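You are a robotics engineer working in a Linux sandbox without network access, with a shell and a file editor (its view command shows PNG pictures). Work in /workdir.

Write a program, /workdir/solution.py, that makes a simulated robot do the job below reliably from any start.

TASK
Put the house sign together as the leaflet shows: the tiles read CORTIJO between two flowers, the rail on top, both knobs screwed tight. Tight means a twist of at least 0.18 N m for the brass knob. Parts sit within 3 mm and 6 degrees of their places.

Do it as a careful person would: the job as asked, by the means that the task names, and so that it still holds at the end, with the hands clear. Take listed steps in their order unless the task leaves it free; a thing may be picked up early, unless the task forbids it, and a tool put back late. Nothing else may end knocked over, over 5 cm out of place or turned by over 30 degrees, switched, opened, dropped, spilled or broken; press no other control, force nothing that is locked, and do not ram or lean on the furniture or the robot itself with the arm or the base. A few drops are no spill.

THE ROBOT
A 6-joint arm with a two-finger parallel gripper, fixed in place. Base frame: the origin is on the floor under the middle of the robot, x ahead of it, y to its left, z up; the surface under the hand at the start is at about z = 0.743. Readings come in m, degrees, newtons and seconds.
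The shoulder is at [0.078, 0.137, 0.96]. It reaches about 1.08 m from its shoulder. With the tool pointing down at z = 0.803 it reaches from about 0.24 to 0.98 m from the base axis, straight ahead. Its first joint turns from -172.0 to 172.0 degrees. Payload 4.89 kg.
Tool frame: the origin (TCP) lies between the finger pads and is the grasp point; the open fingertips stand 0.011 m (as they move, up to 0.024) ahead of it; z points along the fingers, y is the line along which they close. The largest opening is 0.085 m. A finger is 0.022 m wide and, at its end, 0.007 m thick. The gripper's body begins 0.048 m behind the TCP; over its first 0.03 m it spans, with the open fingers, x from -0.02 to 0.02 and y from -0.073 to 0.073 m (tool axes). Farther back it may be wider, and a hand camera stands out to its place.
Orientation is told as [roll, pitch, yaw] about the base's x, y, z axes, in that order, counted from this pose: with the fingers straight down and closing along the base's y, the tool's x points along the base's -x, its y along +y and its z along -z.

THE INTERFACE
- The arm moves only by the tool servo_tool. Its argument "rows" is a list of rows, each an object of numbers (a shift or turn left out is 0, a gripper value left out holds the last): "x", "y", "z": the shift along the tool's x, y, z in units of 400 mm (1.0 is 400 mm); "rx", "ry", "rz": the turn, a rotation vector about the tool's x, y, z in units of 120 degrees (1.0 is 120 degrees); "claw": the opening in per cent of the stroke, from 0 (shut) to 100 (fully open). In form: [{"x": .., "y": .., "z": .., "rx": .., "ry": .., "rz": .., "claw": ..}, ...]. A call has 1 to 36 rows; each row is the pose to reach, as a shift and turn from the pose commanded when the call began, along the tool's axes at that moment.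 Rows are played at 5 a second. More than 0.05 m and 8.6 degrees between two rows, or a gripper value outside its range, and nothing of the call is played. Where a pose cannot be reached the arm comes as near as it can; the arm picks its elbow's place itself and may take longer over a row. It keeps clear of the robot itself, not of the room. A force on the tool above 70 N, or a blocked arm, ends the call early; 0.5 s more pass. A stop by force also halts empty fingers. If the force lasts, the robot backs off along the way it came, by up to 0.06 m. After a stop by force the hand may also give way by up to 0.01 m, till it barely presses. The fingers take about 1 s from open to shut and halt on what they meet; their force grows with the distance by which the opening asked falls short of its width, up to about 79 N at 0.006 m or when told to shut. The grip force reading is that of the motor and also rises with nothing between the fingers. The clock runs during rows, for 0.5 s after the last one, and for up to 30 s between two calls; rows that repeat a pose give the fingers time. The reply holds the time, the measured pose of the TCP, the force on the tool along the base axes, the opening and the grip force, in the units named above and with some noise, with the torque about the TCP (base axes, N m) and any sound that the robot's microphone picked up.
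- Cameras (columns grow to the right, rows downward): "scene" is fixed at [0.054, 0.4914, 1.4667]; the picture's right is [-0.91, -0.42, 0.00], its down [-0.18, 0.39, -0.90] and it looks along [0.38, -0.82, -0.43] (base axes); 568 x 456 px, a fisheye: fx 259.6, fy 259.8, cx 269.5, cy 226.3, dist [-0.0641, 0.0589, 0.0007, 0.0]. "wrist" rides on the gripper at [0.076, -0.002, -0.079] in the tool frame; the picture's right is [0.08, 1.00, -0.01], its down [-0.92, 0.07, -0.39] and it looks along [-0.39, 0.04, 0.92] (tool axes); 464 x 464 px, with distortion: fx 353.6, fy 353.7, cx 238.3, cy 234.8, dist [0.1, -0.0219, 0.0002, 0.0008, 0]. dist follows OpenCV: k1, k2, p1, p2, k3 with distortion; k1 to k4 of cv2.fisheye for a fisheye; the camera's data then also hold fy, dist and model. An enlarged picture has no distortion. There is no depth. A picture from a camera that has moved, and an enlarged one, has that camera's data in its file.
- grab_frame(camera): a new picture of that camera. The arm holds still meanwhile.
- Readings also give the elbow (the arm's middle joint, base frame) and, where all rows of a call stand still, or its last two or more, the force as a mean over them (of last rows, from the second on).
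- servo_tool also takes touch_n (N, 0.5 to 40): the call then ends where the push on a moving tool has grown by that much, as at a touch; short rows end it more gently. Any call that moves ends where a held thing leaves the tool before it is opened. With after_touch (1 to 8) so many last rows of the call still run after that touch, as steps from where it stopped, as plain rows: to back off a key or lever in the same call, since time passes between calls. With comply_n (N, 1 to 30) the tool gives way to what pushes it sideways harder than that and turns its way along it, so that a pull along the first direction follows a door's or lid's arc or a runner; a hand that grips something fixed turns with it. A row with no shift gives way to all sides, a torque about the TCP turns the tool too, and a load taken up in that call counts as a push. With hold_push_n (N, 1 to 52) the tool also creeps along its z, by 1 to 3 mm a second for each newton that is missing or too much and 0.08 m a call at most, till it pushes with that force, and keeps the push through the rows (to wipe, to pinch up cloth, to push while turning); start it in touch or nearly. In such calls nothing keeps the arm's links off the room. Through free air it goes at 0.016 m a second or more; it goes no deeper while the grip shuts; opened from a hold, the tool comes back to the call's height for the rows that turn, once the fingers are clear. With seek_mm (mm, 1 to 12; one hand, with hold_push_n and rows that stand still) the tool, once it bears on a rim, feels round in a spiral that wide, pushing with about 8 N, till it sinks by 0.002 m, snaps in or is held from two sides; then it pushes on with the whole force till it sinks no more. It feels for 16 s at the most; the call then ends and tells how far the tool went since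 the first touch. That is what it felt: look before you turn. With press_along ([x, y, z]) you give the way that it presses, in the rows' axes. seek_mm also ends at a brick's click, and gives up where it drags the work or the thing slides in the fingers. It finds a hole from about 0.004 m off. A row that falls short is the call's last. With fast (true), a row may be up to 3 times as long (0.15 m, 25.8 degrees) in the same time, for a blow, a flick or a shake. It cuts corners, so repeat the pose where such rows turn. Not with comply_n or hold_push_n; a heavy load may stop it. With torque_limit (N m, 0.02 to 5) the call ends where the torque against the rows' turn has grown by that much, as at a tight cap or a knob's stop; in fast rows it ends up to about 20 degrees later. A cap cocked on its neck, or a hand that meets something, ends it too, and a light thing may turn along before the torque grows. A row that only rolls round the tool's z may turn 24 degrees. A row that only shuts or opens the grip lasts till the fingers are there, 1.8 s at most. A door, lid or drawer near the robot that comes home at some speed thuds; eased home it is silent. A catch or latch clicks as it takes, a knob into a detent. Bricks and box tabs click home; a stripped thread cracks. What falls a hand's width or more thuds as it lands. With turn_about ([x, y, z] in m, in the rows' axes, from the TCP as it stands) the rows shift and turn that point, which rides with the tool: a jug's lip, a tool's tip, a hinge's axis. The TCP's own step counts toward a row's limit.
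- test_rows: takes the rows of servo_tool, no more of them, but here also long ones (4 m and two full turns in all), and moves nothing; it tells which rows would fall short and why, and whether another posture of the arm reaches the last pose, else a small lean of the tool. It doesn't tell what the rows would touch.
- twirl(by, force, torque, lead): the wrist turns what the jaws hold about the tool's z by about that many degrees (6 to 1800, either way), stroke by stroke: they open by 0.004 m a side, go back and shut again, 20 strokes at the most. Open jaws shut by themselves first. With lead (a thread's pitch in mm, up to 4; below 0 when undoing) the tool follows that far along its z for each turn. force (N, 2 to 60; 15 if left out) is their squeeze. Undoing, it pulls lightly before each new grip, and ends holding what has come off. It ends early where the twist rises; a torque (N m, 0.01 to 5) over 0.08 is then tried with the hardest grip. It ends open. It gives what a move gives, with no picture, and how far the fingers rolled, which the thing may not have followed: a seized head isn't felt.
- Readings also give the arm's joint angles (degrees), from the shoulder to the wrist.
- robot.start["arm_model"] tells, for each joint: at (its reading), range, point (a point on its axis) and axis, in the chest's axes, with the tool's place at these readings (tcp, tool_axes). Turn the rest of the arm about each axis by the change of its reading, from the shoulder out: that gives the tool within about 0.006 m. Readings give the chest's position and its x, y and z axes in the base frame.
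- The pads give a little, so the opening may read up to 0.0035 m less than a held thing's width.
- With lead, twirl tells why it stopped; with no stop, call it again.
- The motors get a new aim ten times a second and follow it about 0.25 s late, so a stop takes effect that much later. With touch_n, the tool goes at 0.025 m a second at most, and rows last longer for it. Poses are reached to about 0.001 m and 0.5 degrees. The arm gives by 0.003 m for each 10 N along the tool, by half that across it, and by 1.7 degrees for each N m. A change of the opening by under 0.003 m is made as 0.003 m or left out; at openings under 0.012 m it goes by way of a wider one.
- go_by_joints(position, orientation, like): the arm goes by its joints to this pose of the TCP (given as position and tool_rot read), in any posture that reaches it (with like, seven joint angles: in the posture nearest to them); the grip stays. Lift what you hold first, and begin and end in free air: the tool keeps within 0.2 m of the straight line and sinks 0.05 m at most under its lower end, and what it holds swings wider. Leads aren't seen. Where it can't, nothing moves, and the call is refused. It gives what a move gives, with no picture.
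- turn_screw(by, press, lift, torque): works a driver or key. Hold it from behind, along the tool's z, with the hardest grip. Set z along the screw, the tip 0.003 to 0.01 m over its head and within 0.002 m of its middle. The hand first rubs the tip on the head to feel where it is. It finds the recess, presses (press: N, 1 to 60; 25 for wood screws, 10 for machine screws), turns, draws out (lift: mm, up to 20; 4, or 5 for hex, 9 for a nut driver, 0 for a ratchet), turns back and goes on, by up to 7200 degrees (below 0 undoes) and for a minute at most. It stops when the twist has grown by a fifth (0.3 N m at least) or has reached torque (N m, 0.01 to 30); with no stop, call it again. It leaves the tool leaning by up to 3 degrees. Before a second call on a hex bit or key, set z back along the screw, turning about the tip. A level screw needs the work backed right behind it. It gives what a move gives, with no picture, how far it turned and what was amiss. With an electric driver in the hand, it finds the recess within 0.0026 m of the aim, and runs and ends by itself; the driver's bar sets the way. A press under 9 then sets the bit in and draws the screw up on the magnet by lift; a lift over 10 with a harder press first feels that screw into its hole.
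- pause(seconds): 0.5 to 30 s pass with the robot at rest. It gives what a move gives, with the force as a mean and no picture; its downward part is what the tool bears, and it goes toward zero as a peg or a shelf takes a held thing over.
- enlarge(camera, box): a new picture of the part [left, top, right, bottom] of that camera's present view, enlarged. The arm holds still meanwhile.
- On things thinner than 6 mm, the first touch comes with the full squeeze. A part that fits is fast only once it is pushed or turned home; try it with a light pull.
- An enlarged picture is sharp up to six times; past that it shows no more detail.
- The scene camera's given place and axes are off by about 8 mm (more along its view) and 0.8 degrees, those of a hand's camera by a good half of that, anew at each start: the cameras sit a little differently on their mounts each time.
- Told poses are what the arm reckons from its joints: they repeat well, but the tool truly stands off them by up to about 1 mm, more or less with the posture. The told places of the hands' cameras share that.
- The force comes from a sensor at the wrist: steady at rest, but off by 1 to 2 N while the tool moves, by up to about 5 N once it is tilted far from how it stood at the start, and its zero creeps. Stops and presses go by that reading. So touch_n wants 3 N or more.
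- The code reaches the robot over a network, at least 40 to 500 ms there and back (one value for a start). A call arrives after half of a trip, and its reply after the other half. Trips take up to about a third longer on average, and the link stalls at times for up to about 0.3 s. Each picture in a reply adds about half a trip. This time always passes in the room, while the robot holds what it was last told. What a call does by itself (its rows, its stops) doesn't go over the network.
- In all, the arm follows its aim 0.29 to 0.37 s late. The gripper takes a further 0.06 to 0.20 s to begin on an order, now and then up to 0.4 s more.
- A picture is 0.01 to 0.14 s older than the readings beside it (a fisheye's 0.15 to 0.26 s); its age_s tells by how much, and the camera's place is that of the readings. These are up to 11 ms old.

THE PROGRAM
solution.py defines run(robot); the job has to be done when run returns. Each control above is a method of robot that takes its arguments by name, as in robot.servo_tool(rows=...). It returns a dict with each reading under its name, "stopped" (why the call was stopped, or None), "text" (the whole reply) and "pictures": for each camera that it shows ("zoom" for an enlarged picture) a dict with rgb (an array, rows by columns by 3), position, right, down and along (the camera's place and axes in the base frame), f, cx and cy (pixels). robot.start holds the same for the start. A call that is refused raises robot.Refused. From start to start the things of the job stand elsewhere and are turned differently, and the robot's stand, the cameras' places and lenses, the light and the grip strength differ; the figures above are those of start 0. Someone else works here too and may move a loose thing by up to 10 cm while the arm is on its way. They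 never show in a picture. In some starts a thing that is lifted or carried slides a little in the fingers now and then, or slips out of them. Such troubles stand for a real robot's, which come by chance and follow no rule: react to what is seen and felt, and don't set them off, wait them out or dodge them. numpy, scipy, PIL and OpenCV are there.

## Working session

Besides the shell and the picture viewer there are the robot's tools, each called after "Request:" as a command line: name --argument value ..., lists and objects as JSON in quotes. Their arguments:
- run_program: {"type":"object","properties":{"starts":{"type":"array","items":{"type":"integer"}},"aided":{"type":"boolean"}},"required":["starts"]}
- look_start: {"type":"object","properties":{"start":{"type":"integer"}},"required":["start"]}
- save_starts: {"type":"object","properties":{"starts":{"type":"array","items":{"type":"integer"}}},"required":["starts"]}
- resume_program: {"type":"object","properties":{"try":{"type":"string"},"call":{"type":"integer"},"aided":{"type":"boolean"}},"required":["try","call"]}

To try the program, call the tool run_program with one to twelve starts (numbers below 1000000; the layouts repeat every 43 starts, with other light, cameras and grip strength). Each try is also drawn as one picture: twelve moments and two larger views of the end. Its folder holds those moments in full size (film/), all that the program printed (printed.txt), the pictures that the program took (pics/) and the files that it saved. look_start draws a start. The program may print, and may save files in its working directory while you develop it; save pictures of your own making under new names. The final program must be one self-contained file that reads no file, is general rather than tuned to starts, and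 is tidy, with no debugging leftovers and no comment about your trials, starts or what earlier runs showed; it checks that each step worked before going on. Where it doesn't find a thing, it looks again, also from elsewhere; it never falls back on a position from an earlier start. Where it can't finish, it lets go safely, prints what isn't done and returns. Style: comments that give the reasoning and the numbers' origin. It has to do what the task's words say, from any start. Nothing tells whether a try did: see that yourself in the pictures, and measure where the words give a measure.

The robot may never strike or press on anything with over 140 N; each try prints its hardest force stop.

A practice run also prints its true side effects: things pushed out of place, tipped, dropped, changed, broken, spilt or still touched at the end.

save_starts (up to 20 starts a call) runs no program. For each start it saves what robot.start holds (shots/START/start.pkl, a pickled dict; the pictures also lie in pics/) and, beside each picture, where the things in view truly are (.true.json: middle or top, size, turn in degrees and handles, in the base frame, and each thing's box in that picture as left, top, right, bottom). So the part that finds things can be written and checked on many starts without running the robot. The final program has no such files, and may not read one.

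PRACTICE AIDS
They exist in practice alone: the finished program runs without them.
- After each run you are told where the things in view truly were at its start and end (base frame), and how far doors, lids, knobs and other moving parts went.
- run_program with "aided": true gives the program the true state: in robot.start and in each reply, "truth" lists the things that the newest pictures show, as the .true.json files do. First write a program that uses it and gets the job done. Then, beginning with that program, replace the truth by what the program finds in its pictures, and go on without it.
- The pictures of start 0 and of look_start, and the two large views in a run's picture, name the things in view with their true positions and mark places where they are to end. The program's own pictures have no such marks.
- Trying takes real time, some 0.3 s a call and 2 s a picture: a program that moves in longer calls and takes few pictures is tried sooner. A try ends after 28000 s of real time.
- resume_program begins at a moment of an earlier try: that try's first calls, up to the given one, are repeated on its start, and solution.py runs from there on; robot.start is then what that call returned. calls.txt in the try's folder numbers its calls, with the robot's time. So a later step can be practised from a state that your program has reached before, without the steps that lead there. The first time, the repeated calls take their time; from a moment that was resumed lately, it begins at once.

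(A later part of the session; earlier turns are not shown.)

```bash
cd /workdir && wc -l src/*.py dev/*.py tools/*.py && cat src/00_head.py src/10_arm.py
```

```text
   98 src/00_head.py
  116 src/10_arm.py
  163 src/20_view.py
  171 src/30_fit.py
   90 src/35_calib.py
   69 src/40_parts.py
   40 dev/collect.py
   44 dev/exp1.py
   23 dev/hooks.py
   54 tools/cal0.py
   12 tools/mont.py
   45 tools/off.py
   64 tools/refine.py
    9 tools/tab.py
   15 tools/tab2.py
   29 tools/tri0.py
    5 tools/v.py
   63 tools/xlib.py
 1110 total
"""Puts the house sign together: nine tiles, the top rail, two brass knobs."""
import cv2
import numpy as np
from scipy import ndimage
from scipy.optimize import least_squares, linear_sum_assignment
from scipy.spatial.transform import Rotation

MM = 0.001
X, Y, Z = np.eye(3)
DOWN = np.diag([-1.0, 1.0, -1.0])  # the tool's axes at roll = pitch = yaw = 0


class Trouble(Exception):
    """A step did not work; the text says what was seen or felt."""


# ---------------------------------------------------------------- geometry

def norm(v):
    return np.linalg.norm(v, axis=-1)


def unit(v):
    return v / (norm(v)[..., None] + 1e-12)


def wrap(degrees):
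    return (degrees + 180.0) % 360.0 - 180.0


def heading(v):
    return np.degrees(np.arctan2(v[1], v[0]))


def towards(degrees):
    return np.array([np.cos(np.radians(degrees)), np.sin(np.radians(degrees)), 0.0])


def turn(vector):
    """The rotation matrix of a rotation vector in degrees."""
    return cv2.Rodrigues(np.radians(np.asarray(vector, float)))[0]


def turn_of(matrix):
    return Rotation.from_matrix(matrix).as_rotvec(degrees=True)


def swing(a, b):
    """The shortest rotation vector that takes direction a to direction b."""
    axis = np.cross(a, b)
    return unit(axis) * np.degrees(np.arctan2(norm(axis), a @ b))


class Pose:
    """A place p and axes R (as columns)."""

    def __init__(self, p=(0, 0, 0), R=np.eye(3)):
        self.p, self.R = np.array(p, float), np.array(R, float)

    def __mul__(self, other):
        return Pose(self.p + self.R @ other.p, self.R @ other.R)

    def inverse(self):
        return Pose(-self.R.T @ self.p, self.R.T)

    def out(self, points):
        """From this pose's own coordinates to those that it is given in."""
        return np.asarray(points, float) @ self.R.T + self.p

    def into(self, points):
        return (np.asarray(points, float) - self.p) @ self.R

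    def shifted(self, by):
        return Pose(self.p + by, self.R)

    def at_height(self, z):
        return self.shifted((z - self.p[2]) * Z)

    def turned(self, vector, about=None):
        about = self.p if about is None else about
        return Pose(about + turn(vector) @ (self.p - about), turn(vector) @ self.R)

    def angle_to(self, other):
        return norm(turn_of(self.R.T @ other.R))

    @property
    def yaw(self):
        return heading(self.R[:, 0])


def upright(p, yaw):
    return Pose(p, turn(yaw * Z))


def pointing(yaw, pitch=0.0):
    """Tool axes with the fingers down, then raised by pitch towards the heading yaw."""
    return turn(yaw * Z) @ turn(-pitch * Y) @ DOWN


# ---------------------------------------------------------------- the arm

STROKE = 85 * MM
ROWS_PER_CALL = 36
ROW_SHIFT, ROW_TURN = 0.4, 120.0  # the units of servo_tool
FREE_STEP, FREE_TURN = 0.045, 8.0  # per row, just inside the limits of 0.05 m and 8.6 degrees


def tip_reach(opening):
    """How far the fingertips stand ahead of the TCP: on an arc from 24 mm shut to 11 mm open."""
    return (24.3 - 13.3 * (opening / STROKE) ** 2.4) * MM


class Arm:
    """Moves in the base frame. Every move is reckoned from the measured pose, so errors don't add up."""

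    def __init__(self, robot):
        self.robot = robot
        self.note(robot.start)
        model = robot.start["arm_model"]
        point, axis = np.array(model["point"]), np.array(model["axis"])
        self.base = np.array(robot.start["chest position"]) + point[0]
        self.side = (point[5] - point[0]) @ axis[1]  # the wrist's offset from the arm's plane
        self.stretch = sum(norm(np.cross(point[b] - point[a], axis[1])) for a, b in ((1, 3), (3, 4)))
        self.knuckle = abs((point[6] - point[5]) @ axis[5])
        self.hand = (np.array(model["tcp"]) - point[5]) @ axis[6]
        self.roll_limit = model["range"][6][1]

    def note(self, reply):
        self.reply = reply
        axes = Rotation.from_euler("xyz", reply["tool_rot"], degrees=True).as_matrix() @ DOWN
        self.pose = Pose(reply["position"], axes)
        self.opening = reply["gripper_width"]
        self.force = np.array(reply.get("mean force", reply["contact_force"]))
        self.roll = reply["joint angles"][6]
        return reply

    def radius(self, p):
        return norm((p - self.base)[..., :2])

    def bearing(self, p):
        return heading(p - self.base)

    def around(self, radius, bearing, z):
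        return np.append((self.base + radius * towards(bearing))[:2], z)

    def wrist(self, pose):
        return pose.out(-self.hand * Z)

    def posture(self, pose):
        """For a tool pose: the stretch that the arm has to spare, and its first and last joint."""
        wrist = self.wrist(pose) - self.base
        first = heading(wrist) - np.degrees(np.arcsin(min(1.0, self.side / norm(wrist[:2]))))
        across = towards(first + 90)
        link = unit(np.cross(pose.R[:, 2], across))
        spare = self.stretch - norm(wrist - self.knuckle * link - self.side * across)
        return spare, first, heading([-link @ pose.R[:, 0], link @ pose.R[:, 1]])

    def reaches(self, *poses, spare=3 * MM):
        """A few millimetres and degrees are kept in hand for corrections."""
        postures = [self.posture(pose) for pose in poses]
        return all(left > spare and abs(last) < self.roll_limit - 4 for left, _, last in postures)

    def between(self, a, b, step, degrees):
        """Poses from a to b. The hand spins the way round that its last joint allows."""
        leans, yaws = [], []
        for pose in (a, b):
            _, first, last = self.posture(pose)
            leans.append(swing(-Z, pose.R[:, 2]))
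            yaw = heading(-turn(-leans[-1]) @ pose.R[:, 0])
            yaws.append(first - last + wrap(yaw - first + last))
        angle = np.hypot(yaws[1] - yaws[0], norm(leans[1] - leans[0]))
        count = int(np.ceil(max(norm(b.p - a.p) / step, angle / degrees, 1)))
        while True:
            path = [Pose(a.p + t * (b.p - a.p),
                         turn(leans[0] + t * (leans[1] - leans[0])) @ pointing(yaws[0] + t * (yaws[1] - yaws[0])))
                    for t in np.arange(1, count + 1) / count]
            if max(p.angle_to(q) for p, q in zip([a] + path, path)) < FREE_TURN + 0.3:
                return path
            count += 1

    def play(self, path, opening=None, **options):
        """Sends poses as rows. Tells whether all of them ran."""
        while path:
            rows = []
            for pose in path[:ROWS_PER_CALL]:
                change = self.pose.inverse() * pose
                values = [*(change.p / ROW_SHIFT), *(turn_of(change.R) / ROW_TURN)]
                rows.append(dict(zip(("x", "y", "z", "rx", "ry", "rz"), map(float, values))))
            if opening is not None:
                rows[0]["claw"] = float(100 * opening / STROKE)
            if self.note(self.robot.servo_tool(rows=rows, **options))["stopped"]:
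                return False
            path = path[ROWS_PER_CALL:]
            if path:
                path = self.between(self.pose, path[0], FREE_STEP + 0.003, FREE_TURN) + path[1:]
        return True

    def move(self, *stations, step=FREE_STEP, degrees=FREE_TURN, opening=None, rest=0, **options):
        """Straight lines through the stations. It dwells at the corners, which the lag would cut."""
        path, last = [], self.pose
        for station in stations:
            path += path[-1:] + self.between(last, station, step, degrees)
            last = station
        return self.play(path + path[-1:] * rest, opening, **options)

    def grip(self, opening):
        self.play([self.pose], opening)
        return self.opening

    def feel(self):
        """The steady force on the tool."""
        self.note(self.robot.pause(seconds=0.5))
        return self.force
```

```bash
cd /workdir && cat src/20_view.py src/30_fit.py
```

```text
# ---------------------------------------------------------------- pictures

def blur(image, sigma):
    return cv2.GaussianBlur(image, (0, 0), sigma)


def sample(image, pixels):
    """The image's values at an array of (column, row) places."""
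    flat = np.asarray(pixels, np.float32).reshape(-1, 2)
    padded = np.concatenate([flat, np.zeros((1000 - len(flat) % 1000, 2), np.float32)]).reshape(-1, 1000, 2)
    values = cv2.remap(image, padded, None, cv2.INTER_LINEAR, borderMode=cv2.BORDER_REPLICATE)
    return values.reshape((-1,) + image.shape[2:])[:len(flat)].reshape(pixels.shape[:-1] + image.shape[2:])


def behind(eye, points, boxes):
    """Which points are hidden from the eye by boxes, each a pair of its low and high corner."""
    way = points - eye
    way = np.where(abs(way) < 1e-9, 1e-9, way)
    hidden = np.zeros(points.shape[:-1], bool)
    for low, high in boxes:
        a, b = (low - eye) / way, (high - eye) / way
        enter, leave = np.minimum(a, b).max(-1), np.maximum(a, b).min(-1)
        hidden |= (enter < leave) & (enter < 1) & (leave > 0)
    return hidden


def corners(box):
    return np.array([[box[i][0], box[j][1], box[k][2]] for i in (0, 1) for j in (0, 1) for k in (0, 1)])


def finger_boxes(opening):
    """In tool axes: each pad, and the links behind it, which spread out towards the gripper's body."""
    half, tip = opening / 2, tip_reach(opening)
    right = np.array([[[-11.5 * MM, half, tip - 38 * MM], [11.5 * MM, half + 8 * MM, tip + 0.5 * MM]],
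                      [[-14 * MM, half + 4 * MM, tip - 60 * MM], [14 * MM, half + 16 * MM, tip - 12 * MM]],
                      [[-20 * MM, half + 3 * MM, tip - 62 * MM], [20 * MM, half + 34 * MM, tip - 36 * MM]]])
    return np.concatenate([right, np.sort(right * [1, -1, 1], axis=1)])


class Grid:
    """A level raster: columns run along x, rows along y."""

    def __init__(self, centre, half, cell):
        self.cell, self.count = cell, int(2 * half / cell) + 1
        self.origin = np.asarray(centre[:2], float) - cell * (self.count // 2)

    def place(self, column, row, z):
        column, row, z = np.broadcast_arrays(column, row, z)
        return np.stack([self.origin[0] + column * self.cell, self.origin[1] + row * self.cell, z], -1)

    def places(self, z):
        return self.place(*np.meshgrid(np.arange(self.count), np.arange(self.count)), z)

    def cells(self, points):
        return (np.asarray(points)[..., :2] - self.origin) / self.cell


class View:
    """An undistorted picture of the wrist camera. lens.mount corrects the camera's told pose."""

    def __init__(self, picture, lens, tool, opening):
        self.picture, self.lens, self.tool, self.opening = picture, lens, tool, opening
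        self.rgb, self.smoothed = picture["rgb"].astype(np.float32), {}
        self.size = self.rgb.shape[1::-1]
        self.f, self.centre = picture["f"], np.array([picture["cx"], picture["cy"]])
        self.told = told_pose(picture)
        self.clear = np.ones(self.rgb.shape[:2], np.uint8)  # 0 where the fingers are in the way
        for box in finger_boxes(opening):
            self.cover(tool.out(corners(box + np.array([[-lens.doubt], [lens.doubt]]))))

    @property
    def pose(self):
        return self.told * self.lens.mount

    def repainted(self, rgb):
        """The same view with other pixels, and with the fingers not masked."""
        view = View({**self.picture, "rgb": rgb}, self.lens, self.tool, self.opening)
        view.clear[:] = 1
        return view

    def smooth(self, sigma):
        sigma = max(0.7, round(0.6 * sigma))
        if sigma not in self.smoothed:
            self.smoothed[sigma] = blur(self.rgb, sigma)
        return self.smoothed[sigma]

    def cover(self, points):
        outline = cv2.convexHull(np.clip(self.project(points), -2e4, 2e4).astype(np.int32))
        cv2.fillConvexPoly(self.clear, outline, 0)

    def project(self, points):
        local = self.pose.into(points)
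        return self.f * local[..., :2] / np.maximum(local[..., 2:], 0.01) + self.centre

    def rays(self, pixels):
        flat = (np.asarray(pixels, float) - self.centre) / self.f
        return np.concatenate([flat, np.ones_like(flat[..., :1])], -1) @ self.pose.R.T

    def on_level(self, pixels, z):
        rays, eye = self.rays(pixels), self.pose.p
        return eye + rays * (z - eye[2]) / rays[..., 2:]

    def shows(self, pixels, margin=3):
        inside = ((pixels > margin) & (pixels < np.array(self.size) - 1 - margin)).all(-1)
        return inside & (sample(self.clear, pixels) > 0)

    def flatten(self, image, grid, z):
        """The image as it would lie on the grid at height z, and where it is valid."""
        pose = self.pose
        lens = np.array([[self.f, 0, self.centre[0]], [0, self.f, self.centre[1]], [0, 0, 1]])
        warp = lens @ pose.R.T @ np.column_stack([grid.cell * X, grid.cell * Y, grid.place(0, 0, z) - pose.p])
        shape = (grid.count, grid.count)
        flat = cv2.warpPerspective(image, warp, shape, flags=cv2.INTER_LINEAR | cv2.WARP_INVERSE_MAP,
                                   borderMode=cv2.BORDER_REPLICATE)
        clear = cv2.erode(self.clear, np.ones((5, 5)), borderValue=0)
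        valid = cv2.warpPerspective(clear, warp, shape, flags=cv2.INTER_NEAREST | cv2.WARP_INVERSE_MAP)
        index = np.arange(grid.count)
        return flat, (valid > 0) & (warp[2, 0] * index + warp[2, 1] * index[:, None] + warp[2, 2] > 0)


def told_pose(picture):
    axes = np.column_stack([picture["right"], picture["down"], picture["along"]])
    return Pose(picture["position"], Rotation.from_matrix(axes).as_matrix())


class Lens:
    """The wrist camera."""

    def __init__(self, arm):
        self.arm = arm
        picture = arm.robot.grab_frame(camera="wrist")["pictures"]["wrist"]
        self.f, self.centre = picture["f"], np.array([picture["cx"], picture["cy"]])
        self.size = np.array(picture["rgb"].shape[1::-1])
        self.bracket = arm.pose.inverse() * told_pose(picture)
        self.mount = Pose()
        self.doubt = 7 * MM  # how far off the fingers may appear; the told place is about 5 mm out

    def at(self, tool):
        return tool * self.bracket * self.mount

    def pixels(self, tool, points):
        local = self.at(tool).into(points)
        return self.f * local[..., :2] / np.maximum(local[..., 2:], 0.01) + self.centre

    def look(self, points=None, margin=8 * MM):
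        """A picture enlarged to the points with a margin round them, or the whole view."""
        low, high = np.zeros(2), self.size
        if points is not None:
            points = np.reshape(points, (-1, 3))
            pixels = np.clip(self.pixels(self.arm.pose, points), 0, self.size)
            distance = norm(points.mean(0) - self.at(self.arm.pose).p)
            half = np.ptp(pixels, axis=0).max() / 2 + self.f * margin / distance
            half = np.clip(half, self.size.min() / 12, self.size.min() / 2)  # sharp up to six times
            middle = np.clip((pixels.min(0) + pixels.max(0)) / 2, half, self.size - half)
            low, high = middle - half, middle + half
        reply = self.arm.robot.enlarge(camera="wrist", box=[int(round(v)) for v in (*low, *high)])
        return View(reply["pictures"]["zoom"], self, self.arm.pose, self.arm.opening)

    def aimed(self, point, axes, distance, row=-0.15):
        """The tool pose with these axes that has the point a little above the picture's middle."""
        return Pose(point - axes @ self.at(Pose()).out(distance * unit(np.array([0, row, 1.0]))), axes)


# ---------------------------------------------------------------- fitting shapes to edges

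def box(x, y, z):
    """A box from three ranges in mm; a single number means plus and minus that much."""
    return np.array([sorted(span) if np.ndim(span) else (-span, span) for span in (x, y, z)], float).T * MM


def strokes(lines, spacing):
    """Points along straight lines, clear of their ends, and the lines' directions there."""
    points, tangents = [], []
    for a, b in lines:
        count = max(2, int(norm(b - a) / spacing))
        points.append(a + np.outer((np.arange(count) + 0.75) / (count + 0.5), b - a))
        tangents.append(np.tile(unit(b - a), (count, 1)))
    return np.concatenate(points), np.concatenate(tangents)


def box_lines(solid, foot=True):
    ends = corners(solid)
    return [(ends[i], ends[i | bit]) for i in range(8) for bit in (1, 2, 4)
            if not i & bit and (foot or (i | bit) & 1)]


def ring(centre, radius, count):
    angle = np.arange(count) * 2 * np.pi / count
    spokes = np.column_stack([np.cos(angle), np.sin(angle), np.zeros(count)])
    return centre + radius * spokes, np.cross(Z, spokes)


def joined(*parts):
    return tuple(np.concatenate(column) for column in zip(*parts))


class Shape:
    """Boxes that fill and hide space, and edges that show, at nominal size."""

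    def __init__(self, boxes, edges):
        self.boxes = np.array(boxes)
        self.points, self.tangents = edges

    def edges(self, eye):
        core = self.boxes + np.array([[0.3 * MM], [-0.3 * MM]])
        shown = ~behind(eye, self.points, core)
        return self.points[shown], self.tangents[shown]


class Thing:
    def __init__(self, shape, pose, scale, name=None):
        self.shape, self.pose, self.scale, self.name = shape, pose, scale, name
        self.match = 0.0  # the share of its edges that the last fit found

    def moved(self, pose):
        return Thing(self.shape, pose, self.scale, self.name)

    def out(self, points):
        return self.pose.out(self.scale * np.asarray(points))

    def into(self, points):
        return self.pose.into(points) / self.scale

    def corners(self):
        return self.out(np.concatenate([corners(solid) for solid in self.shape.boxes]))

    def hides(self, eye, points):
        return behind(self.into(eye), self.into(points), self.shape.boxes + np.array([[-0.5 * MM], [0.5 * MM]]))

    def distance(self, points):
        local = self.into(points)[..., None, :]
        outside = np.maximum(self.shape.boxes[:, 0] - local, local - self.shape.boxes[:, 1])
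        return self.scale * (norm(np.maximum(outside, 0)) + np.minimum(outside.max(-1), 0)).min(-1)


class Probes:
    """Short scans across each edge of a thing that the views should show. Each gives, over
    the offset from the expected place, how strong an edge the picture has there (0 to 1)."""
    STEPS = np.linspace(-1, 1, 41)

    def __init__(self, thing, views, reach, others=()):
        parts = [self.scan(thing, view, reach, others) for view in views]
        parts = [part for part in parts if part]
        self.count = sum(len(part[0]) for part in parts)
        if parts:
            self.points, self.normals, self.reach, self.pixel, self.strength = joined(*parts)

    def scan(self, thing, view, reach, others):
        eye = view.pose.p
        points, tangents = thing.shape.edges(thing.into(eye))
        points, tangents = thing.out(points), tangents @ thing.pose.R.T
        normals = np.cross(unit(points - eye), tangents)
        keep = (norm(normals) > 0.15) & view.shows(view.project(points), 5)
        for other in others:
            keep[keep] = ~other.hides(eye, points[keep])
        if not keep.any():
            return None
        points, tangents, normals = points[keep], tangents[keep], unit(normals[keep])
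        pixel = norm(points - eye) / view.f
        reach = np.maximum(reach, 3 * pixel)
        across = points[:, None] + (reach[:, None] * self.STEPS)[..., None] * normals[:, None]
        colours = sum(sample(view.smooth(np.median(reach / pixel) / 20),
                             view.project(across + (along * pixel[:, None] * tangents)[:, None]))
                      for along in (-2, -0.7, 0.7, 2)) / 4
        # The change of colour over about a pixel, against the brightness there; 4 % counts as half an edge.
        change = norm(np.gradient(colours, axis=1)) * np.maximum(20 * pixel / reach, 1)[:, None]
        change = ndimage.gaussian_filter1d(change, 1.0, axis=1, mode="nearest")
        change /= norm(colours).mean(1, keepdims=True) + 40
        return points, normals, reach, pixel, change / (change + 0.04)

    def at(self, offsets):
        index = np.clip(np.rint(20 + 20 * offsets / self.reach).astype(int), 0, 40)
        return self.strength[np.arange(self.count), index]

    def peaks(self, expected, spread):
        """For each scan the best edge near the expected offset: its offset and strength."""
        s = self.strength
        left, middle, right = s[:, :-2], s[:, 1:-1], s[:, 2:]
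        fine = np.clip((right - left) / np.maximum(2 * (2 * middle - left - right), 1e-9), -0.5, 0.5)
        offsets = (self.STEPS[1:-1] + fine / 20) * self.reach[:, None]
        height = middle * ((middle >= left) & (middle > right))
        best = np.argmax(height / (1 + ((offsets - expected[:, None]) / spread[:, None]) ** 2), axis=1)
        rows = np.arange(self.count)
        return offsets[rows, best], height[rows, best]

    def tolerance(self):
        return np.hypot(0.4 * MM, 0.7 * self.pixel)  # bevels and the arm's error, and the picture's blur

    def match(self):
        if self.count < 6:
            return 0.0
        offsets, height = self.peaks(np.zeros(self.count), self.tolerance())
        return np.mean(np.minimum(height / 0.4, 1) * np.exp(-0.5 * (offsets / self.tolerance()) ** 2))


# How freely a fit may change a thing: shifts along (mm) and turns about (degrees) the given axes, scale.
ON_TABLE = (10, 10, 0, 0, 0, 10, 0)
AT_ANY_HEIGHT = (10, 10, 3, 0, 0, 10, 0)


def fit(thing, views, reaches, freedom=ON_TABLE, others=(), axes=np.eye(3)):
    """Moves the thing so that its edges meet those in the views, looking less far (mm) in each round."""
    units = np.array([MM] * 3 + [np.radians(1)] * 3 + [1])
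    free = np.flatnonzero(freedom)
    slack = (np.array(freedom) * units)[free]
    others = [other for other in others if other is not thing]
    total = np.zeros(len(free))
    for reach in reaches:
        probes = Probes(thing, views, reach * MM, others)
        if probes.count < 6:
            break
        levers = probes.points - thing.pose.p
        effect = np.column_stack([probes.normals @ axes, np.cross(levers, probes.normals) @ axes,
                                  (levers * probes.normals).sum(1)])[:, free]
        # Begin at the best of many moves within reach, lest the nearest wrong edge capture the fit.
        span = np.minimum(slack, 0.8 * reach * MM / (abs(effect).max(0) + 1e-9))
        trials = np.random.default_rng(0).uniform(-1, 1, (600, len(free))) * span
        trials *= np.linspace(0, 1, len(trials))[:, None] ** 0.3
        move = trials[np.argmax(probes.at(trials @ effect.T) @ (1 / probes.tolerance()))]
        for widen in (0.25, 0.15, 0.1, 0.05):
            spread = probes.tolerance() + widen * reach * MM
            offsets, height = probes.peaks(effect @ move, 1.5 * spread)
            weight = height ** 2 / (spread ** 2 + (offsets - effect @ move) ** 2)
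            move = np.linalg.solve((effect.T * weight) @ effect + np.diag(slack ** -2.0),
                                   (effect.T * weight) @ offsets - total / slack ** 2)
        total += move
        change = np.zeros(7)
        change[free] = move
        thing.pose = thing.pose.turned(axes @ np.degrees(change[3:6])).shifted(axes @ change[:3])
        thing.scale *= 1 + change[6]
    thing.match = Probes(thing, views, 1.5 * MM, others).match()
    return thing
```

```bash
cd /workdir && cat src/35_calib.py src/40_parts.py dev/hooks.py dev/exp1.py
```

```text
def grain(view, grid, z):
    """The fine pattern of the surface at height z, free of exposure and shading."""
    flat, valid = view.flatten(np.log(view.rgb.sum(2) + 30), grid, z)
    return blur(flat, 1.0) - blur(flat, 4.0), valid


def match_patch(first, second, column, row, half, search):
    """Where a patch of the first image lies in the second, and how firmly in each direction."""
    def cut(image, r):
        return image[row - r:row + r + 1, column - r:column + r + 1]

    scores = cv2.matchTemplate(cut(second, half + search), cut(first, half), cv2.TM_CCOEFF_NORMED)
    _, best, _, (u, v) = cv2.minMaxLoc(scores[1:-1, 1:-1])
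    k = scores[v:v + 3, u:u + 3].astype(float)
    twist = (k[0, 2] + k[2, 0] - k[0, 0] - k[2, 2]) / 4
    bend, axes = np.linalg.eigh([[2 * best - k[1, 0] - k[1, 2], twist], [twist, 2 * best - k[0, 1] - k[2, 1]]])
    if best < 0.7 or bend[1] < 0.05:
        return None
    slope = np.array([k[1, 2] - k[1, 0], k[2, 1] - k[0, 1]]) / 2
    fine = axes @ np.clip(slope @ axes / np.maximum(bend, 0.01), -1, 1)
    firmness = np.sqrt(np.clip(bend - 0.02, 0, 0.2) / 0.2)  # a grain line holds only across itself
    return np.array([column + u, row + v]) + 1 - search + fine, firmness[:, None] * axes.T


def match_grain(views, grid, z, half, search):
    """Patches of the table, 24 mm apart, each followed from one view that shows it to the next."""
    layers = [grain(view, grid, z) for view in views]
    images = [np.clip(image, -0.04, 0.04) for image, _ in layers]  # so that things don't outweigh the grain
    reach, matches = half + 3, []
    for row in range(60, grid.count - 60, 24):
        for column in range(60, grid.count - 60, 24):
            showing = [i for i, (_, valid) in enumerate(layers)
                       if valid[row - reach:row + reach + 1:reach, column - reach:column + reach + 1:reach].all()]
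            for i, j in zip(showing, showing[1:] + showing[:1]):
                found = i != j and match_patch(images[i], images[j], column, row, half, search)
                if found:
                    matches.append((i, j, views[i].pose.into(grid.place(column, row, z)),
                                    views[j].pose.into(grid.place(*found[0], z)), found[1]))
    if len(matches) < 50:
        raise Trouble("the views of the table have too little in common to check the camera")
    return [np.array(part) for part in zip(*matches)]


def seen_tcp(views):
    """Where the open fingers put the TCP, in the camera's axes. In the mean of many views they
    alone stay sharp. A finger is 22 mm wide and 6.5 mm thick, 1.5 mm of that being its pad."""
    mean = views[0].repainted(np.mean([view.rgb for view in views], axis=0))
    half, tip = mean.opening / 2 / MM, tip_reach(STROKE) / MM
    lines = [((-11, 0, -20), (-11, 0, 8)), ((11, 1.5, -20), (11, 1.5, 9)), ((11, 6.5, -20), (11, 6.5, 9)),
             ((-8, 0, tip), (8, 0, tip)), ((11, 1.5, tip), (11, 6.5, tip))]
    lines = (np.array(lines) + half * Y) * MM
    shape = Shape([box(1, 1, 1)], strokes([*lines, *(lines * [1, -1, 1])], 1.5 * MM))
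    fingers = max((fit(Thing(shape, mean.tool * Pose((x * MM, 0, z * MM)), 1.0), [mean], (9, 5, 3, 1.5, 1),
                       (8, 8, 8, 0, 0, 0, 0)) for x in (-6, 0, 6) for z in (-6, 0, 6)), key=lambda t: t.match)
    if fingers.match < 0.6:
        raise Trouble("the fingers can't be made out in the wrist camera")
    return mean.pose.into(fingers.pose.p)


def calibrate(lens, views, centre, table):
    """Finds the camera's error on its mount and the table's height: the fingers must appear where
    they are, and the wood grain of all views must coincide. Returns that height."""
    grid = Grid(centre, 0.5, 1 * MM)
    eyes, axes = np.array([v.told.p for v in views]), np.array([v.told.R for v in views])

    def mount(x):
        return Pose(x[:3] * MM, turn(x[3:6] / 10))  # in mm and tenths of a degree, both off by about 5

    def landing(x, which, directions):
        eye = eyes[which] + axes[which] @ mount(x).p
        ray = np.einsum("nij,nj->ni", axes[which], directions @ mount(x).R.T)
        return (eye + ray * (table + x[6] * MM - eye[:, 2:]) / ray[:, 2:])[:, :2]

    def misfit(x, tolerance, tcp, first, second, from_first, from_second, firmness):
        gap = np.einsum("nij,nj->ni", firmness, landing(x, first, from_first) - landing(x, second, from_second))
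        gap = np.sign(gap) * tolerance * np.sqrt(np.log1p((gap / MM / tolerance) ** 2))  # spares wrong matches
        return np.concatenate([gap.ravel(), 50 * (lens.bracket * mount(x)).out(tcp) / MM, x[:6] / 10])

    x = np.zeros(7)
    x[:3] = (lens.bracket.into(np.zeros(3)) - seen_tcp(views)) / MM
    # The first search covers 1 cm of table height and a degree of the mount, seen from opposite sides.
    for half, search, tolerances in ((26, 24, (5, 1.5)), (18, 6, (0.7,)), (14, 3, (0.5,))):
        lens.mount = mount(x)
        data = [seen_tcp(views), *match_grain(views, grid, table + x[6] * MM, half, search)]
        for tolerance in tolerances:
            x = least_squares(misfit, x, args=(tolerance, *data), max_nfev=25, ftol=1e-5).x
    lens.mount, lens.doubt = mount(x), 1 * MM
    return table + x[6] * MM


# ---------------------------------------------------------------- the parts
# Sizes in mm, measured in enlarged pictures of a kit whose tiles are 60 mm tall. A kit's parts share
# one scale, which is found from its frame. x runs the way that the sign reads, -y is its front.

TILE_WIDTH, TILE_THICK, TILE_HEIGHT = 30.2, 7.2, 59.8
PITCH = 33.5  # from pocket to pocket
POCKET_FLOOR, LIP_TOP, WALL_TOP = 12.0, 23.0, 36.4
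STUD, POST_TOP, STUD_TOP, STUD_RADIUS = 160.7, 72.1, 89.5, 3.0  # STUD: from the frame's middle
RAIL_HALF, RAIL_WIDTH, RAIL_THICK, RAIL_LIP = 171.5, 17.8, 8.0, 5.0
KNOB_PROFILE = [(0, 9), (4, 9), (7, 12.4), (16, 12.4), (21.6, 9), (24, 4), (28, 5), (33, 1)]  # height, radius


def tile_shape():
    """Its origin is the middle of its foot."""
    body = box(TILE_WIDTH / 2, TILE_THICK / 2, (0, TILE_HEIGHT))
    shown = box(TILE_WIDTH / 2, TILE_THICK / 2, (20, TILE_HEIGHT))  # a holder or a pocket hides the rest
    lines = box_lines(shown, foot=False)
    top, sides = [[line for line in lines if (line[0][2] == line[1][2]) == level] for level in (True, False)]
    return Shape([body], joined(strokes(top, 2.4 * MM), strokes(sides, 6 * MM)))


def frame_shape():
    """Its origin is the middle of its underside."""
    plate = box(177.5, 35, (0, 6))
    posts = [box((end * STUD - 7.8, end * STUD + 7.8), 7.8, (6, POST_TOP)) for end in (-1, 1)]
    rings = [box((end * 168, end * 192.5), 2.5, (30, 70)) for end in (-1, 1)]
    studs = [box((end * STUD - 3, end * STUD + 3), 3, (POST_TOP, STUD_TOP)) for end in (-1, 1)]
    walls = [box(150.5, (-7, -4), (6, LIP_TOP)), box(150.5, (4, 7), (6, WALL_TOP))]
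    sides, ends = [[line for line in box_lines(plate, foot=False) if line[0][k] != line[1][k]] for k in (0, 1)]
    return Shape([plate, *posts, *rings, *studs, *walls],
                 joined(strokes(sides, 9 * MM), strokes(ends, 4 * MM),
                        *[strokes(box_lines(post, foot=False), 4 * MM) for post in posts]))


def rail_shape():
    """Its origin is the middle of the face that rests on the posts; the lips hang below that."""
    bar = box(RAIL_HALF, RAIL_WIDTH / 2, (0, RAIL_THICK))
    sides, ends = [[line for line in box_lines(bar, foot=False) if line[0][k] != line[1][k]] for k in (0, 1)]
    holes = [ring(np.array([end * STUD, 0, RAIL_THICK]) * MM, 3.45 * MM, 14) for end in (-1, 1)]
    return Shape([bar, box(150, RAIL_WIDTH / 2, (-RAIL_LIP, 0))],
                 joined(strokes(sides, 8 * MM), strokes(ends, 2.5 * MM), *holes))


class KnobShape(Shape):
    """A turned part. Its origin is the middle of its foot, where the thread opens."""

    def __init__(self, profile=KNOB_PROFILE):
        self.heights, self.radii = np.array(profile).T * MM
        creases = profile[:4] + profile[5:] + [(0, 4.2)]  # the dome is smooth; the thread's mouth is countersunk
        super().__init__([box(11, 11, (0, 24)), box(4, 4, (24, 33))],
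                         joined(*[ring(z * MM * Z, r * MM, int(8 + 2 * r)) for z, r in creases]))

    def edges(self, eye):
        lines = []
        for z0, z1, r0, r1 in zip(self.heights, self.heights[1:], self.radii, self.radii[1:]):
            # A cone's outline runs where its surface normal is square to the line of sight.
            cosine = (r0 + (r1 - r0) * (eye[2] - z0) / (z1 - z0)) / (norm(eye[:2]) + 1e-9)
            for side in (-1, 1) if abs(cosine) < 1 else ():
                spoke = towards(heading(eye) + side * np.degrees(np.arccos(cosine)))
                lines.append((r0 * spoke + z0 * Z, r1 * spoke + z1 * Z))
        points, tangents = joined((self.points, self.tangents), *[strokes([line], 2.2 * MM) for line in lines])
        way = points[:, None] + unit(eye - points)[:, None] * np.geomspace(0.7 * MM, 30 * MM, 14)[:, None]
        inside = norm(way[..., :2]) < np.interp(way[..., 2], self.heights, self.radii, 0, 0) - 0.15 * MM
        return points[~inside.any(1)], tangents[~inside.any(1)]


TILE, FRAME, RAIL, KNOB = tile_shape(), frame_shape(), rail_shape(), KnobShape()


# ---- development hooks
import pickle, time, traceback
SHOTS=[]; TAG=['']
_look=Lens.look
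def look(self,*a,**k):
    rob=self.arm.robot; box={}
    class P:
        def enlarge(s,**kk): box['r']=rob.enlarge(**kk); return box['r']
    self.arm.robot=P()
    try: v=_look(self,*a,**k)
    finally: self.arm.robot=rob
    st=[f.name for f in traceback.extract_stack()[:-1]]
    SHOTS.append(dict(pic=box['r']['pictures']['zoom'],truth=box['r'].get('truth'),tool=(v.tool.p,v.tool.R),opening=self.arm.opening,mount=(self.mount.p,self.mount.R),tag=TAG[0],stack=st[-5:]))
    v.index=len(SHOTS)-1
    return v
Lens.look=look
def save(**extra): pickle.dump(dict(shots=SHOTS,**extra),open('shots.pkl','wb'))
def T(r,name): return [t for t in r['truth'] if name in t['name']]
def show(a,tag=''):
    r=a.reply
    print(tag,r['clock'],r['position'],r['tool_rot'],'F',r.get('mean force',r['contact_force']),'T',r['torque'],'w',r['gripper_width'],r['grip_force'],{k:v for k,v in r.items() if k not in ('mean force','clock','position','tool_rot','contact_force','torque','gripper_width','grip_force','stopped','text','joint angles','elbow','chest position','chest axes','truth','pictures','arm_model') and not k.startswith('joints allow')} or '')
np.set_printoptions(suppress=True,precision=4,linewidth=170)
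SURVEY=[(0.5,-20,.36,0,10),(0.5,0,.36,0,10),(0.72,18,.36,0,10),(0.72,-16,.36,0,10),(0.75,10,.25,-90,0),(0.62,-6,.33,85,10),(0.82,10,.33,150,0),(0.82,-10,.33,155,0)]
def ease(a,P,hs):
    for h in hs:
        Q=P.shifted(h*MM*Z); a.move(Q); print('   ease',h,(a.pose.p-Q.p)*1000,np.round(turn_of(a.pose.R@Q.R.T),2))
def run(robot):
    a=Arm(robot); L=Lens(a)
    try: job(robot,a,L)
    finally: save()
def job(robot,a,L):
    f=T(robot.start,'frame')[0]; c=np.array(f['centre']); z0=f['foot_top_z'][0]; s=f['size'][0]/.385
    az=a.bearing(c); TAG[0]='survey'; V=[]
    for r,d,z,y,p in SURVEY:
        a.move(Pose(a.around(r,az+d,z0+z),pointing(az+d+y,p)),rest=1); V.append(L.look())
    zt=calibrate(L,V,c,0.74); print('table',zt,z0,'mount',L.mount.p.tolist(),turn_of(L.mount.R).tolist())
    allt={}
    for sh in SHOTS:
        for t in sh['truth']: allt[t['name']+str(np.round(t['centre'],2))]=t
    mk=lambda sh,t,dz=0: fit(Thing(sh,upright([*t['centre'][:2],t['foot_top_z'][0]+zt-z0+dz],t['yaw']),s,t['name'].split()[-2]),V,(4,2,1.2),(10,10,0,0,0,10*(sh is not KNOB),0.03*(sh is FRAME)))
    frame=mk(FRAME,f); s=frame.scale; print('frame',frame.pose.p,frame.pose.yaw,s)
    tiles=[mk(TILE,t) for t in allt.values() if t['name'].endswith('tile')]
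    rail=[mk(RAIL,t,RAIL_LIP*MM*s) for t in allt.values() if 'rail' in t['name']][0]
    knobs=[mk(KNOB,t) for t in allt.values() if 'brass knob' in t['name']]
    print('rail',rail.pose.p,rail.pose.yaw,'knobs',[k.pose.p for k in knobs])
    high=zt+0.19
    TAG[0]='pockets'
    for x in (-0.1,0,0.1):
        P=frame.out([x,0,0.02]); a.move(L.aimed(P,pointing(frame.pose.yaw-90,0),0.26,row=-0.35),rest=1); L.look(P,0.06)
    for k,name in enumerate('flower c o r t i j o flower'.split()):
        t=[t for t in tiles if t.name==name][0]; tiles.remove(t)
        seat=frame.pose*Pose(np.array([(k-4)*PITCH,0,POCKET_FLOOR])*MM*s)
        G=[Pose([0,0,TILE_HEIGHT*MM*s+0.004],pointing(y)) for y in (0,180)]
        g=min(G,key=lambda g:max(abs(a.posture(t.pose*g)[2]),abs(a.posture(seat*g)[2])))
        a.move(a.pose.at_height(max(high,a.pose.p[2])),(t.pose*g).at_height(high),(t.pose*g).shifted(0.04*Z),opening=0.02,rest=1)
        TAG[0]='pregrasp'; v=L.look(t.corners(),0.015); p0=t.pose; fit(t,[v],(3,1.5,1),others=tiles); print(name,'look',(t.pose.p-p0.p)*1000,'%.2f'%t.match)
        a.move(t.pose*g,step=0.01); a.grip(0); show(a,'grip')
        hold=a.pose.inverse()*t.pose; hold=Pose(hold.p*[1,0,1],g.inverse().R)
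        a.move(a.pose.shifted(0.02*Z),step=0.007); a.move(a.pose.at_height(high),(seat*hold.inverse()).at_height(high),(seat*hold.inverse()).shifted(0.04*Z),rest=2); show(a,'over')
        TAG[0]='inhand'; L.look(); h=t.moved(a.pose*hold); v=L.look(h.corners(),0.004)
        fit(h,[v],(3,1.5,1),(3,1,3,1,3,1,0),axes=a.pose.R); h2=a.pose.inverse()*h.pose; print('  inhand',(h2.p-hold.p)*1000,turn_of(h2.R@hold.R.T),h.match)
        P=seat*hold.inverse(); ease(a,P,(34,29))
        a.move(P.shifted(-0.004*Z),step=0.002,touch_n=4); show(a,'touch'); print('  short by',seat.R.T@(a.pose.p-P.p)*1000, a.feel())
        a.grip(0.02); a.move(a.pose.shifted(0.05*Z),step=0.015); TAG[0]='placed'; v=L.look(t.moved(seat).corners(),0.02)
        h=fit(t.moved(seat),[v],(3,1.5,1)); print('  placed',seat.into(h.pose.p)*1000,h.match)
    print('STATE',a.reply['clock'])
```

```bash
cd /workdir && cat dev/collect.py tools/off.py tools/mont.py; ls runs runs/009_start6
```

```text
def run(robot):
    a=Arm(robot); L=Lens(a)
    try: collect(robot,a,L)
    finally: save()
def collect(robot,a,L):
    f=T(robot.start,'frame')[0]; c=np.array(f['centre']); z0=f['foot_top_z'][0]
    b=a.bearing(a.pose.p); TAG[0]='pan'
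    w=a.around(0.42,b,1.38)
    for y in (0,50,-50):
        R=pointing(b+y,24); a.move(Pose(w+a.hand*R[:,2],R),rest=1); L.look()
    az=a.bearing(c); TAG[0]='survey'
    for r,d,z,y,p in SURVEY:
        P=Pose(a.around(r,az+d,z0+z),pointing(az+d+y,p))
        ok=a.move(P,rest=1); L.look()
        if not ok or norm(a.pose.p-P.p)>0.004: show(a,'bad')
    print('posture',a.posture(a.pose),a.reply['joint angles'])
    allt={}
    for s in SHOTS:
        for t in s['truth']: allt[t['name']+str(np.round(t['centre'],2))]=t
    for t in allt.values():
        P=np.array(t['centre']); b=a.bearing(P)
        if 'knob' in t['name']:
            TAG[0]='knob'
            for y,p in ((-60,0),(20,10)):
                a.move(L.aimed(P,pointing(b+y,p),0.28),rest=1); L.look(P,0.035)
        if 'leaflet' in t['name']:
            TAG[0]='leaflet'; print(t)
            a.move(L.aimed(P,pointing(b,35),0.5),rest=1); L.look(P,0.2)
        if 'holder' in t['name']:
            TAG[0]='holder'; P=P+0.03*Z
            n=t['yaw']+90
            if abs(wrap(n-b))>90: n+=180
            for y in (n,n+180):
                for p,dy in [(p,dy) for p in (20,15,10,5,0,-5,-10,-15,-20) for dy in (0,15,-15)]:
                    Q=L.aimed(P,pointing(y+dy,p),0.27,row=0.0 if p>5 else 0.12)
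                    if a.reaches(Q): break
                a.move(Q,rest=1); L.look([P+towards(t['yaw'])*t['size'][0]/2*k for k in (-1,1)],0.01)
                if norm(a.pose.p-Q.p)>0.004: show(a,'bad')
SURVEY=[(0.5,-20,.36,0,10),(0.5,0,.36,0,10),(0.5,22,.36,0,10),(0.72,18,.36,0,10),(0.72,0,.36,0,10),(0.72,-16,.36,0,10),
 (0.82,-6,.33,-85,5),(0.62,-6,.33,-85,5),(0.75,10,.25,-90,0),(0.62,6,.33,85,10),(0.84,8,.33,80,15),(0.82,20,.33,150,0),(0.82,2,.33,155,0),(0.82,-14,.33,155,0)]
"""offline harness: loads src/*.py into this namespace and rebuilds Views from shots.pkl"""
import glob,pickle,sys,os,json,time
sys.path.insert(0,'/workdir/tools')
from mont import mont
for _f in sorted(glob.glob('/workdir/src/*.py')): exec(compile(open(_f).read(),_f,'exec'))
np.set_printoptions(suppress=True,precision=2,linewidth=170)
class FakeRobot:
    def __init__(s,n): s.start=pickle.load(open(f'/workdir/shots/{n}/start.pkl','rb'))
    def grab_frame(s,camera): return s.start
def load(run,mounted=False):
    n=int(run.rstrip('/').split('start')[1].split('_')[0])
    a=Arm(FakeRobot(n if os.path.exists(f'/workdir/shots/{n}') else 0)); L=Lens(a)
    D=pickle.load(open(run+'/shots.pkl','rb')); V=[]
    if mounted: L.mount=Pose(*D['shots'][-1]['mount']); L.doubt=1*MM
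    for i,s in enumerate(D['shots']):
        v=View(s['pic'],L,Pose(*s['tool']),s['opening']); v.tag=s['tag']; v.truth=s['truth']; v.stack=s['stack']; v.index=i; v.opening=s['opening']; V.append(v)
    L.bracket=V[0].tool.inverse()*V[0].told; L.D=D
    return a,L,V
def truths(V):
    d={}
    for v in V:
        for t in v.truth or []: d[t['name']+str(np.round(t['centre'],2))]=t
    return list(d.values())
def bgr(v,gamma=1,mask=False):
    im=(255*(np.clip(v.rgb if hasattr(v,'rgb') else v,0,255)[...,::-1]/255.)**gamma).astype(np.uint8).copy()
    if mask: cv2.drawContours(im,cv2.findContours(v.clear,cv2.RETR_LIST,cv2.CHAIN_APPROX_NONE)[0],-1,(255,255,0),1)
    return im
def gray(a,lo,hi): return np.clip((a-lo)/(hi-lo)*255,0,255).astype(np.uint8)[...,None].repeat(3,2)
def label(im,t): cv2.putText(im,str(t),(3,14),0,0.5,(255,255,255),3); cv2.putText(im,str(t),(3,14),0,0.5,(0,0,0),1); return im
def draw(v,things,k=1,gamma=1,crop=None,col=(0,255,0)):
    im=cv2.resize(bgr(v,gamma),None,fx=k,fy=k,interpolation=cv2.INTER_CUBIC)
    for t in things:
        P,_=t.shape.edges(t.into(v.pose.p))
        for u in v.project(t.out(P)):
            if abs(u).max()<1e4: cv2.circle(im,tuple(np.rint(((u+.5)*k-.5)*8).astype(int)),9,col,-1,cv2.LINE_AA,3)
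    return im
def load8(n):
    a,L,V=load(f'runs/008_start{n}'); p,R,z=pickle.load(open('tools/M008.pkl','rb'))[n]; L.mount=Pose(p,R); return a,L,V,z
def from_truth(t,s):
    c=np.array(t['centre']); z=t['foot_top_z'][0]; n=t['name']
    if 'frame' in n: return Thing(FRAME,upright([*c[:2],z],t['yaw']),s,n)
    if n.endswith('tile'): return Thing(TILE,upright([*c[:2],z],t['yaw']),s,n.split()[-2])
    if 'rail' in n: return Thing(RAIL,upright([*c[:2],z+RAIL_LIP*MM*s],t['yaw']),s,n)
    if 'knob' in n:
        if t['tilt']<45: return Thing(KNOB,upright([*c[:2],z],t['yaw']),s,n)
import sys,cv2,numpy as np
def mont(files,out,cols,scale=1.0):
    ims=[cv2.imread(f) if isinstance(f,str) else f for f in files]
    h=max(i.shape[0] for i in ims); w=max(i.shape[1] for i in ims)
    rows=(len(ims)+cols-1)//cols
    M=np.zeros((rows*h,cols*w,3),np.uint8)
    for k,i in enumerate(ims):
        M[k//cols*h:k//cols*h+i.shape[0],k%cols*w:k%cols*w+i.shape[1]]=i
    if scale!=1: M=cv2.resize(M,None,fx=scale,fy=scale,interpolation=cv2.INTER_AREA if scale<1 else cv2.INTER_CUBIC)
    cv2.imwrite(out,M)
if __name__=='__main__':
    mont(sys.argv[4:],sys.argv[1],int(sys.argv[2]),float(sys.argv[3]))
runs:
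002_start1
004_start9
005_start1
007_start1
008_start0
008_start10
008_start16
008_start2
008_start4
008_start6
009_start6

runs/009_start6:
calls.txt
film
film.png
pics
printed.txt
shots.pkl
solution.py
```

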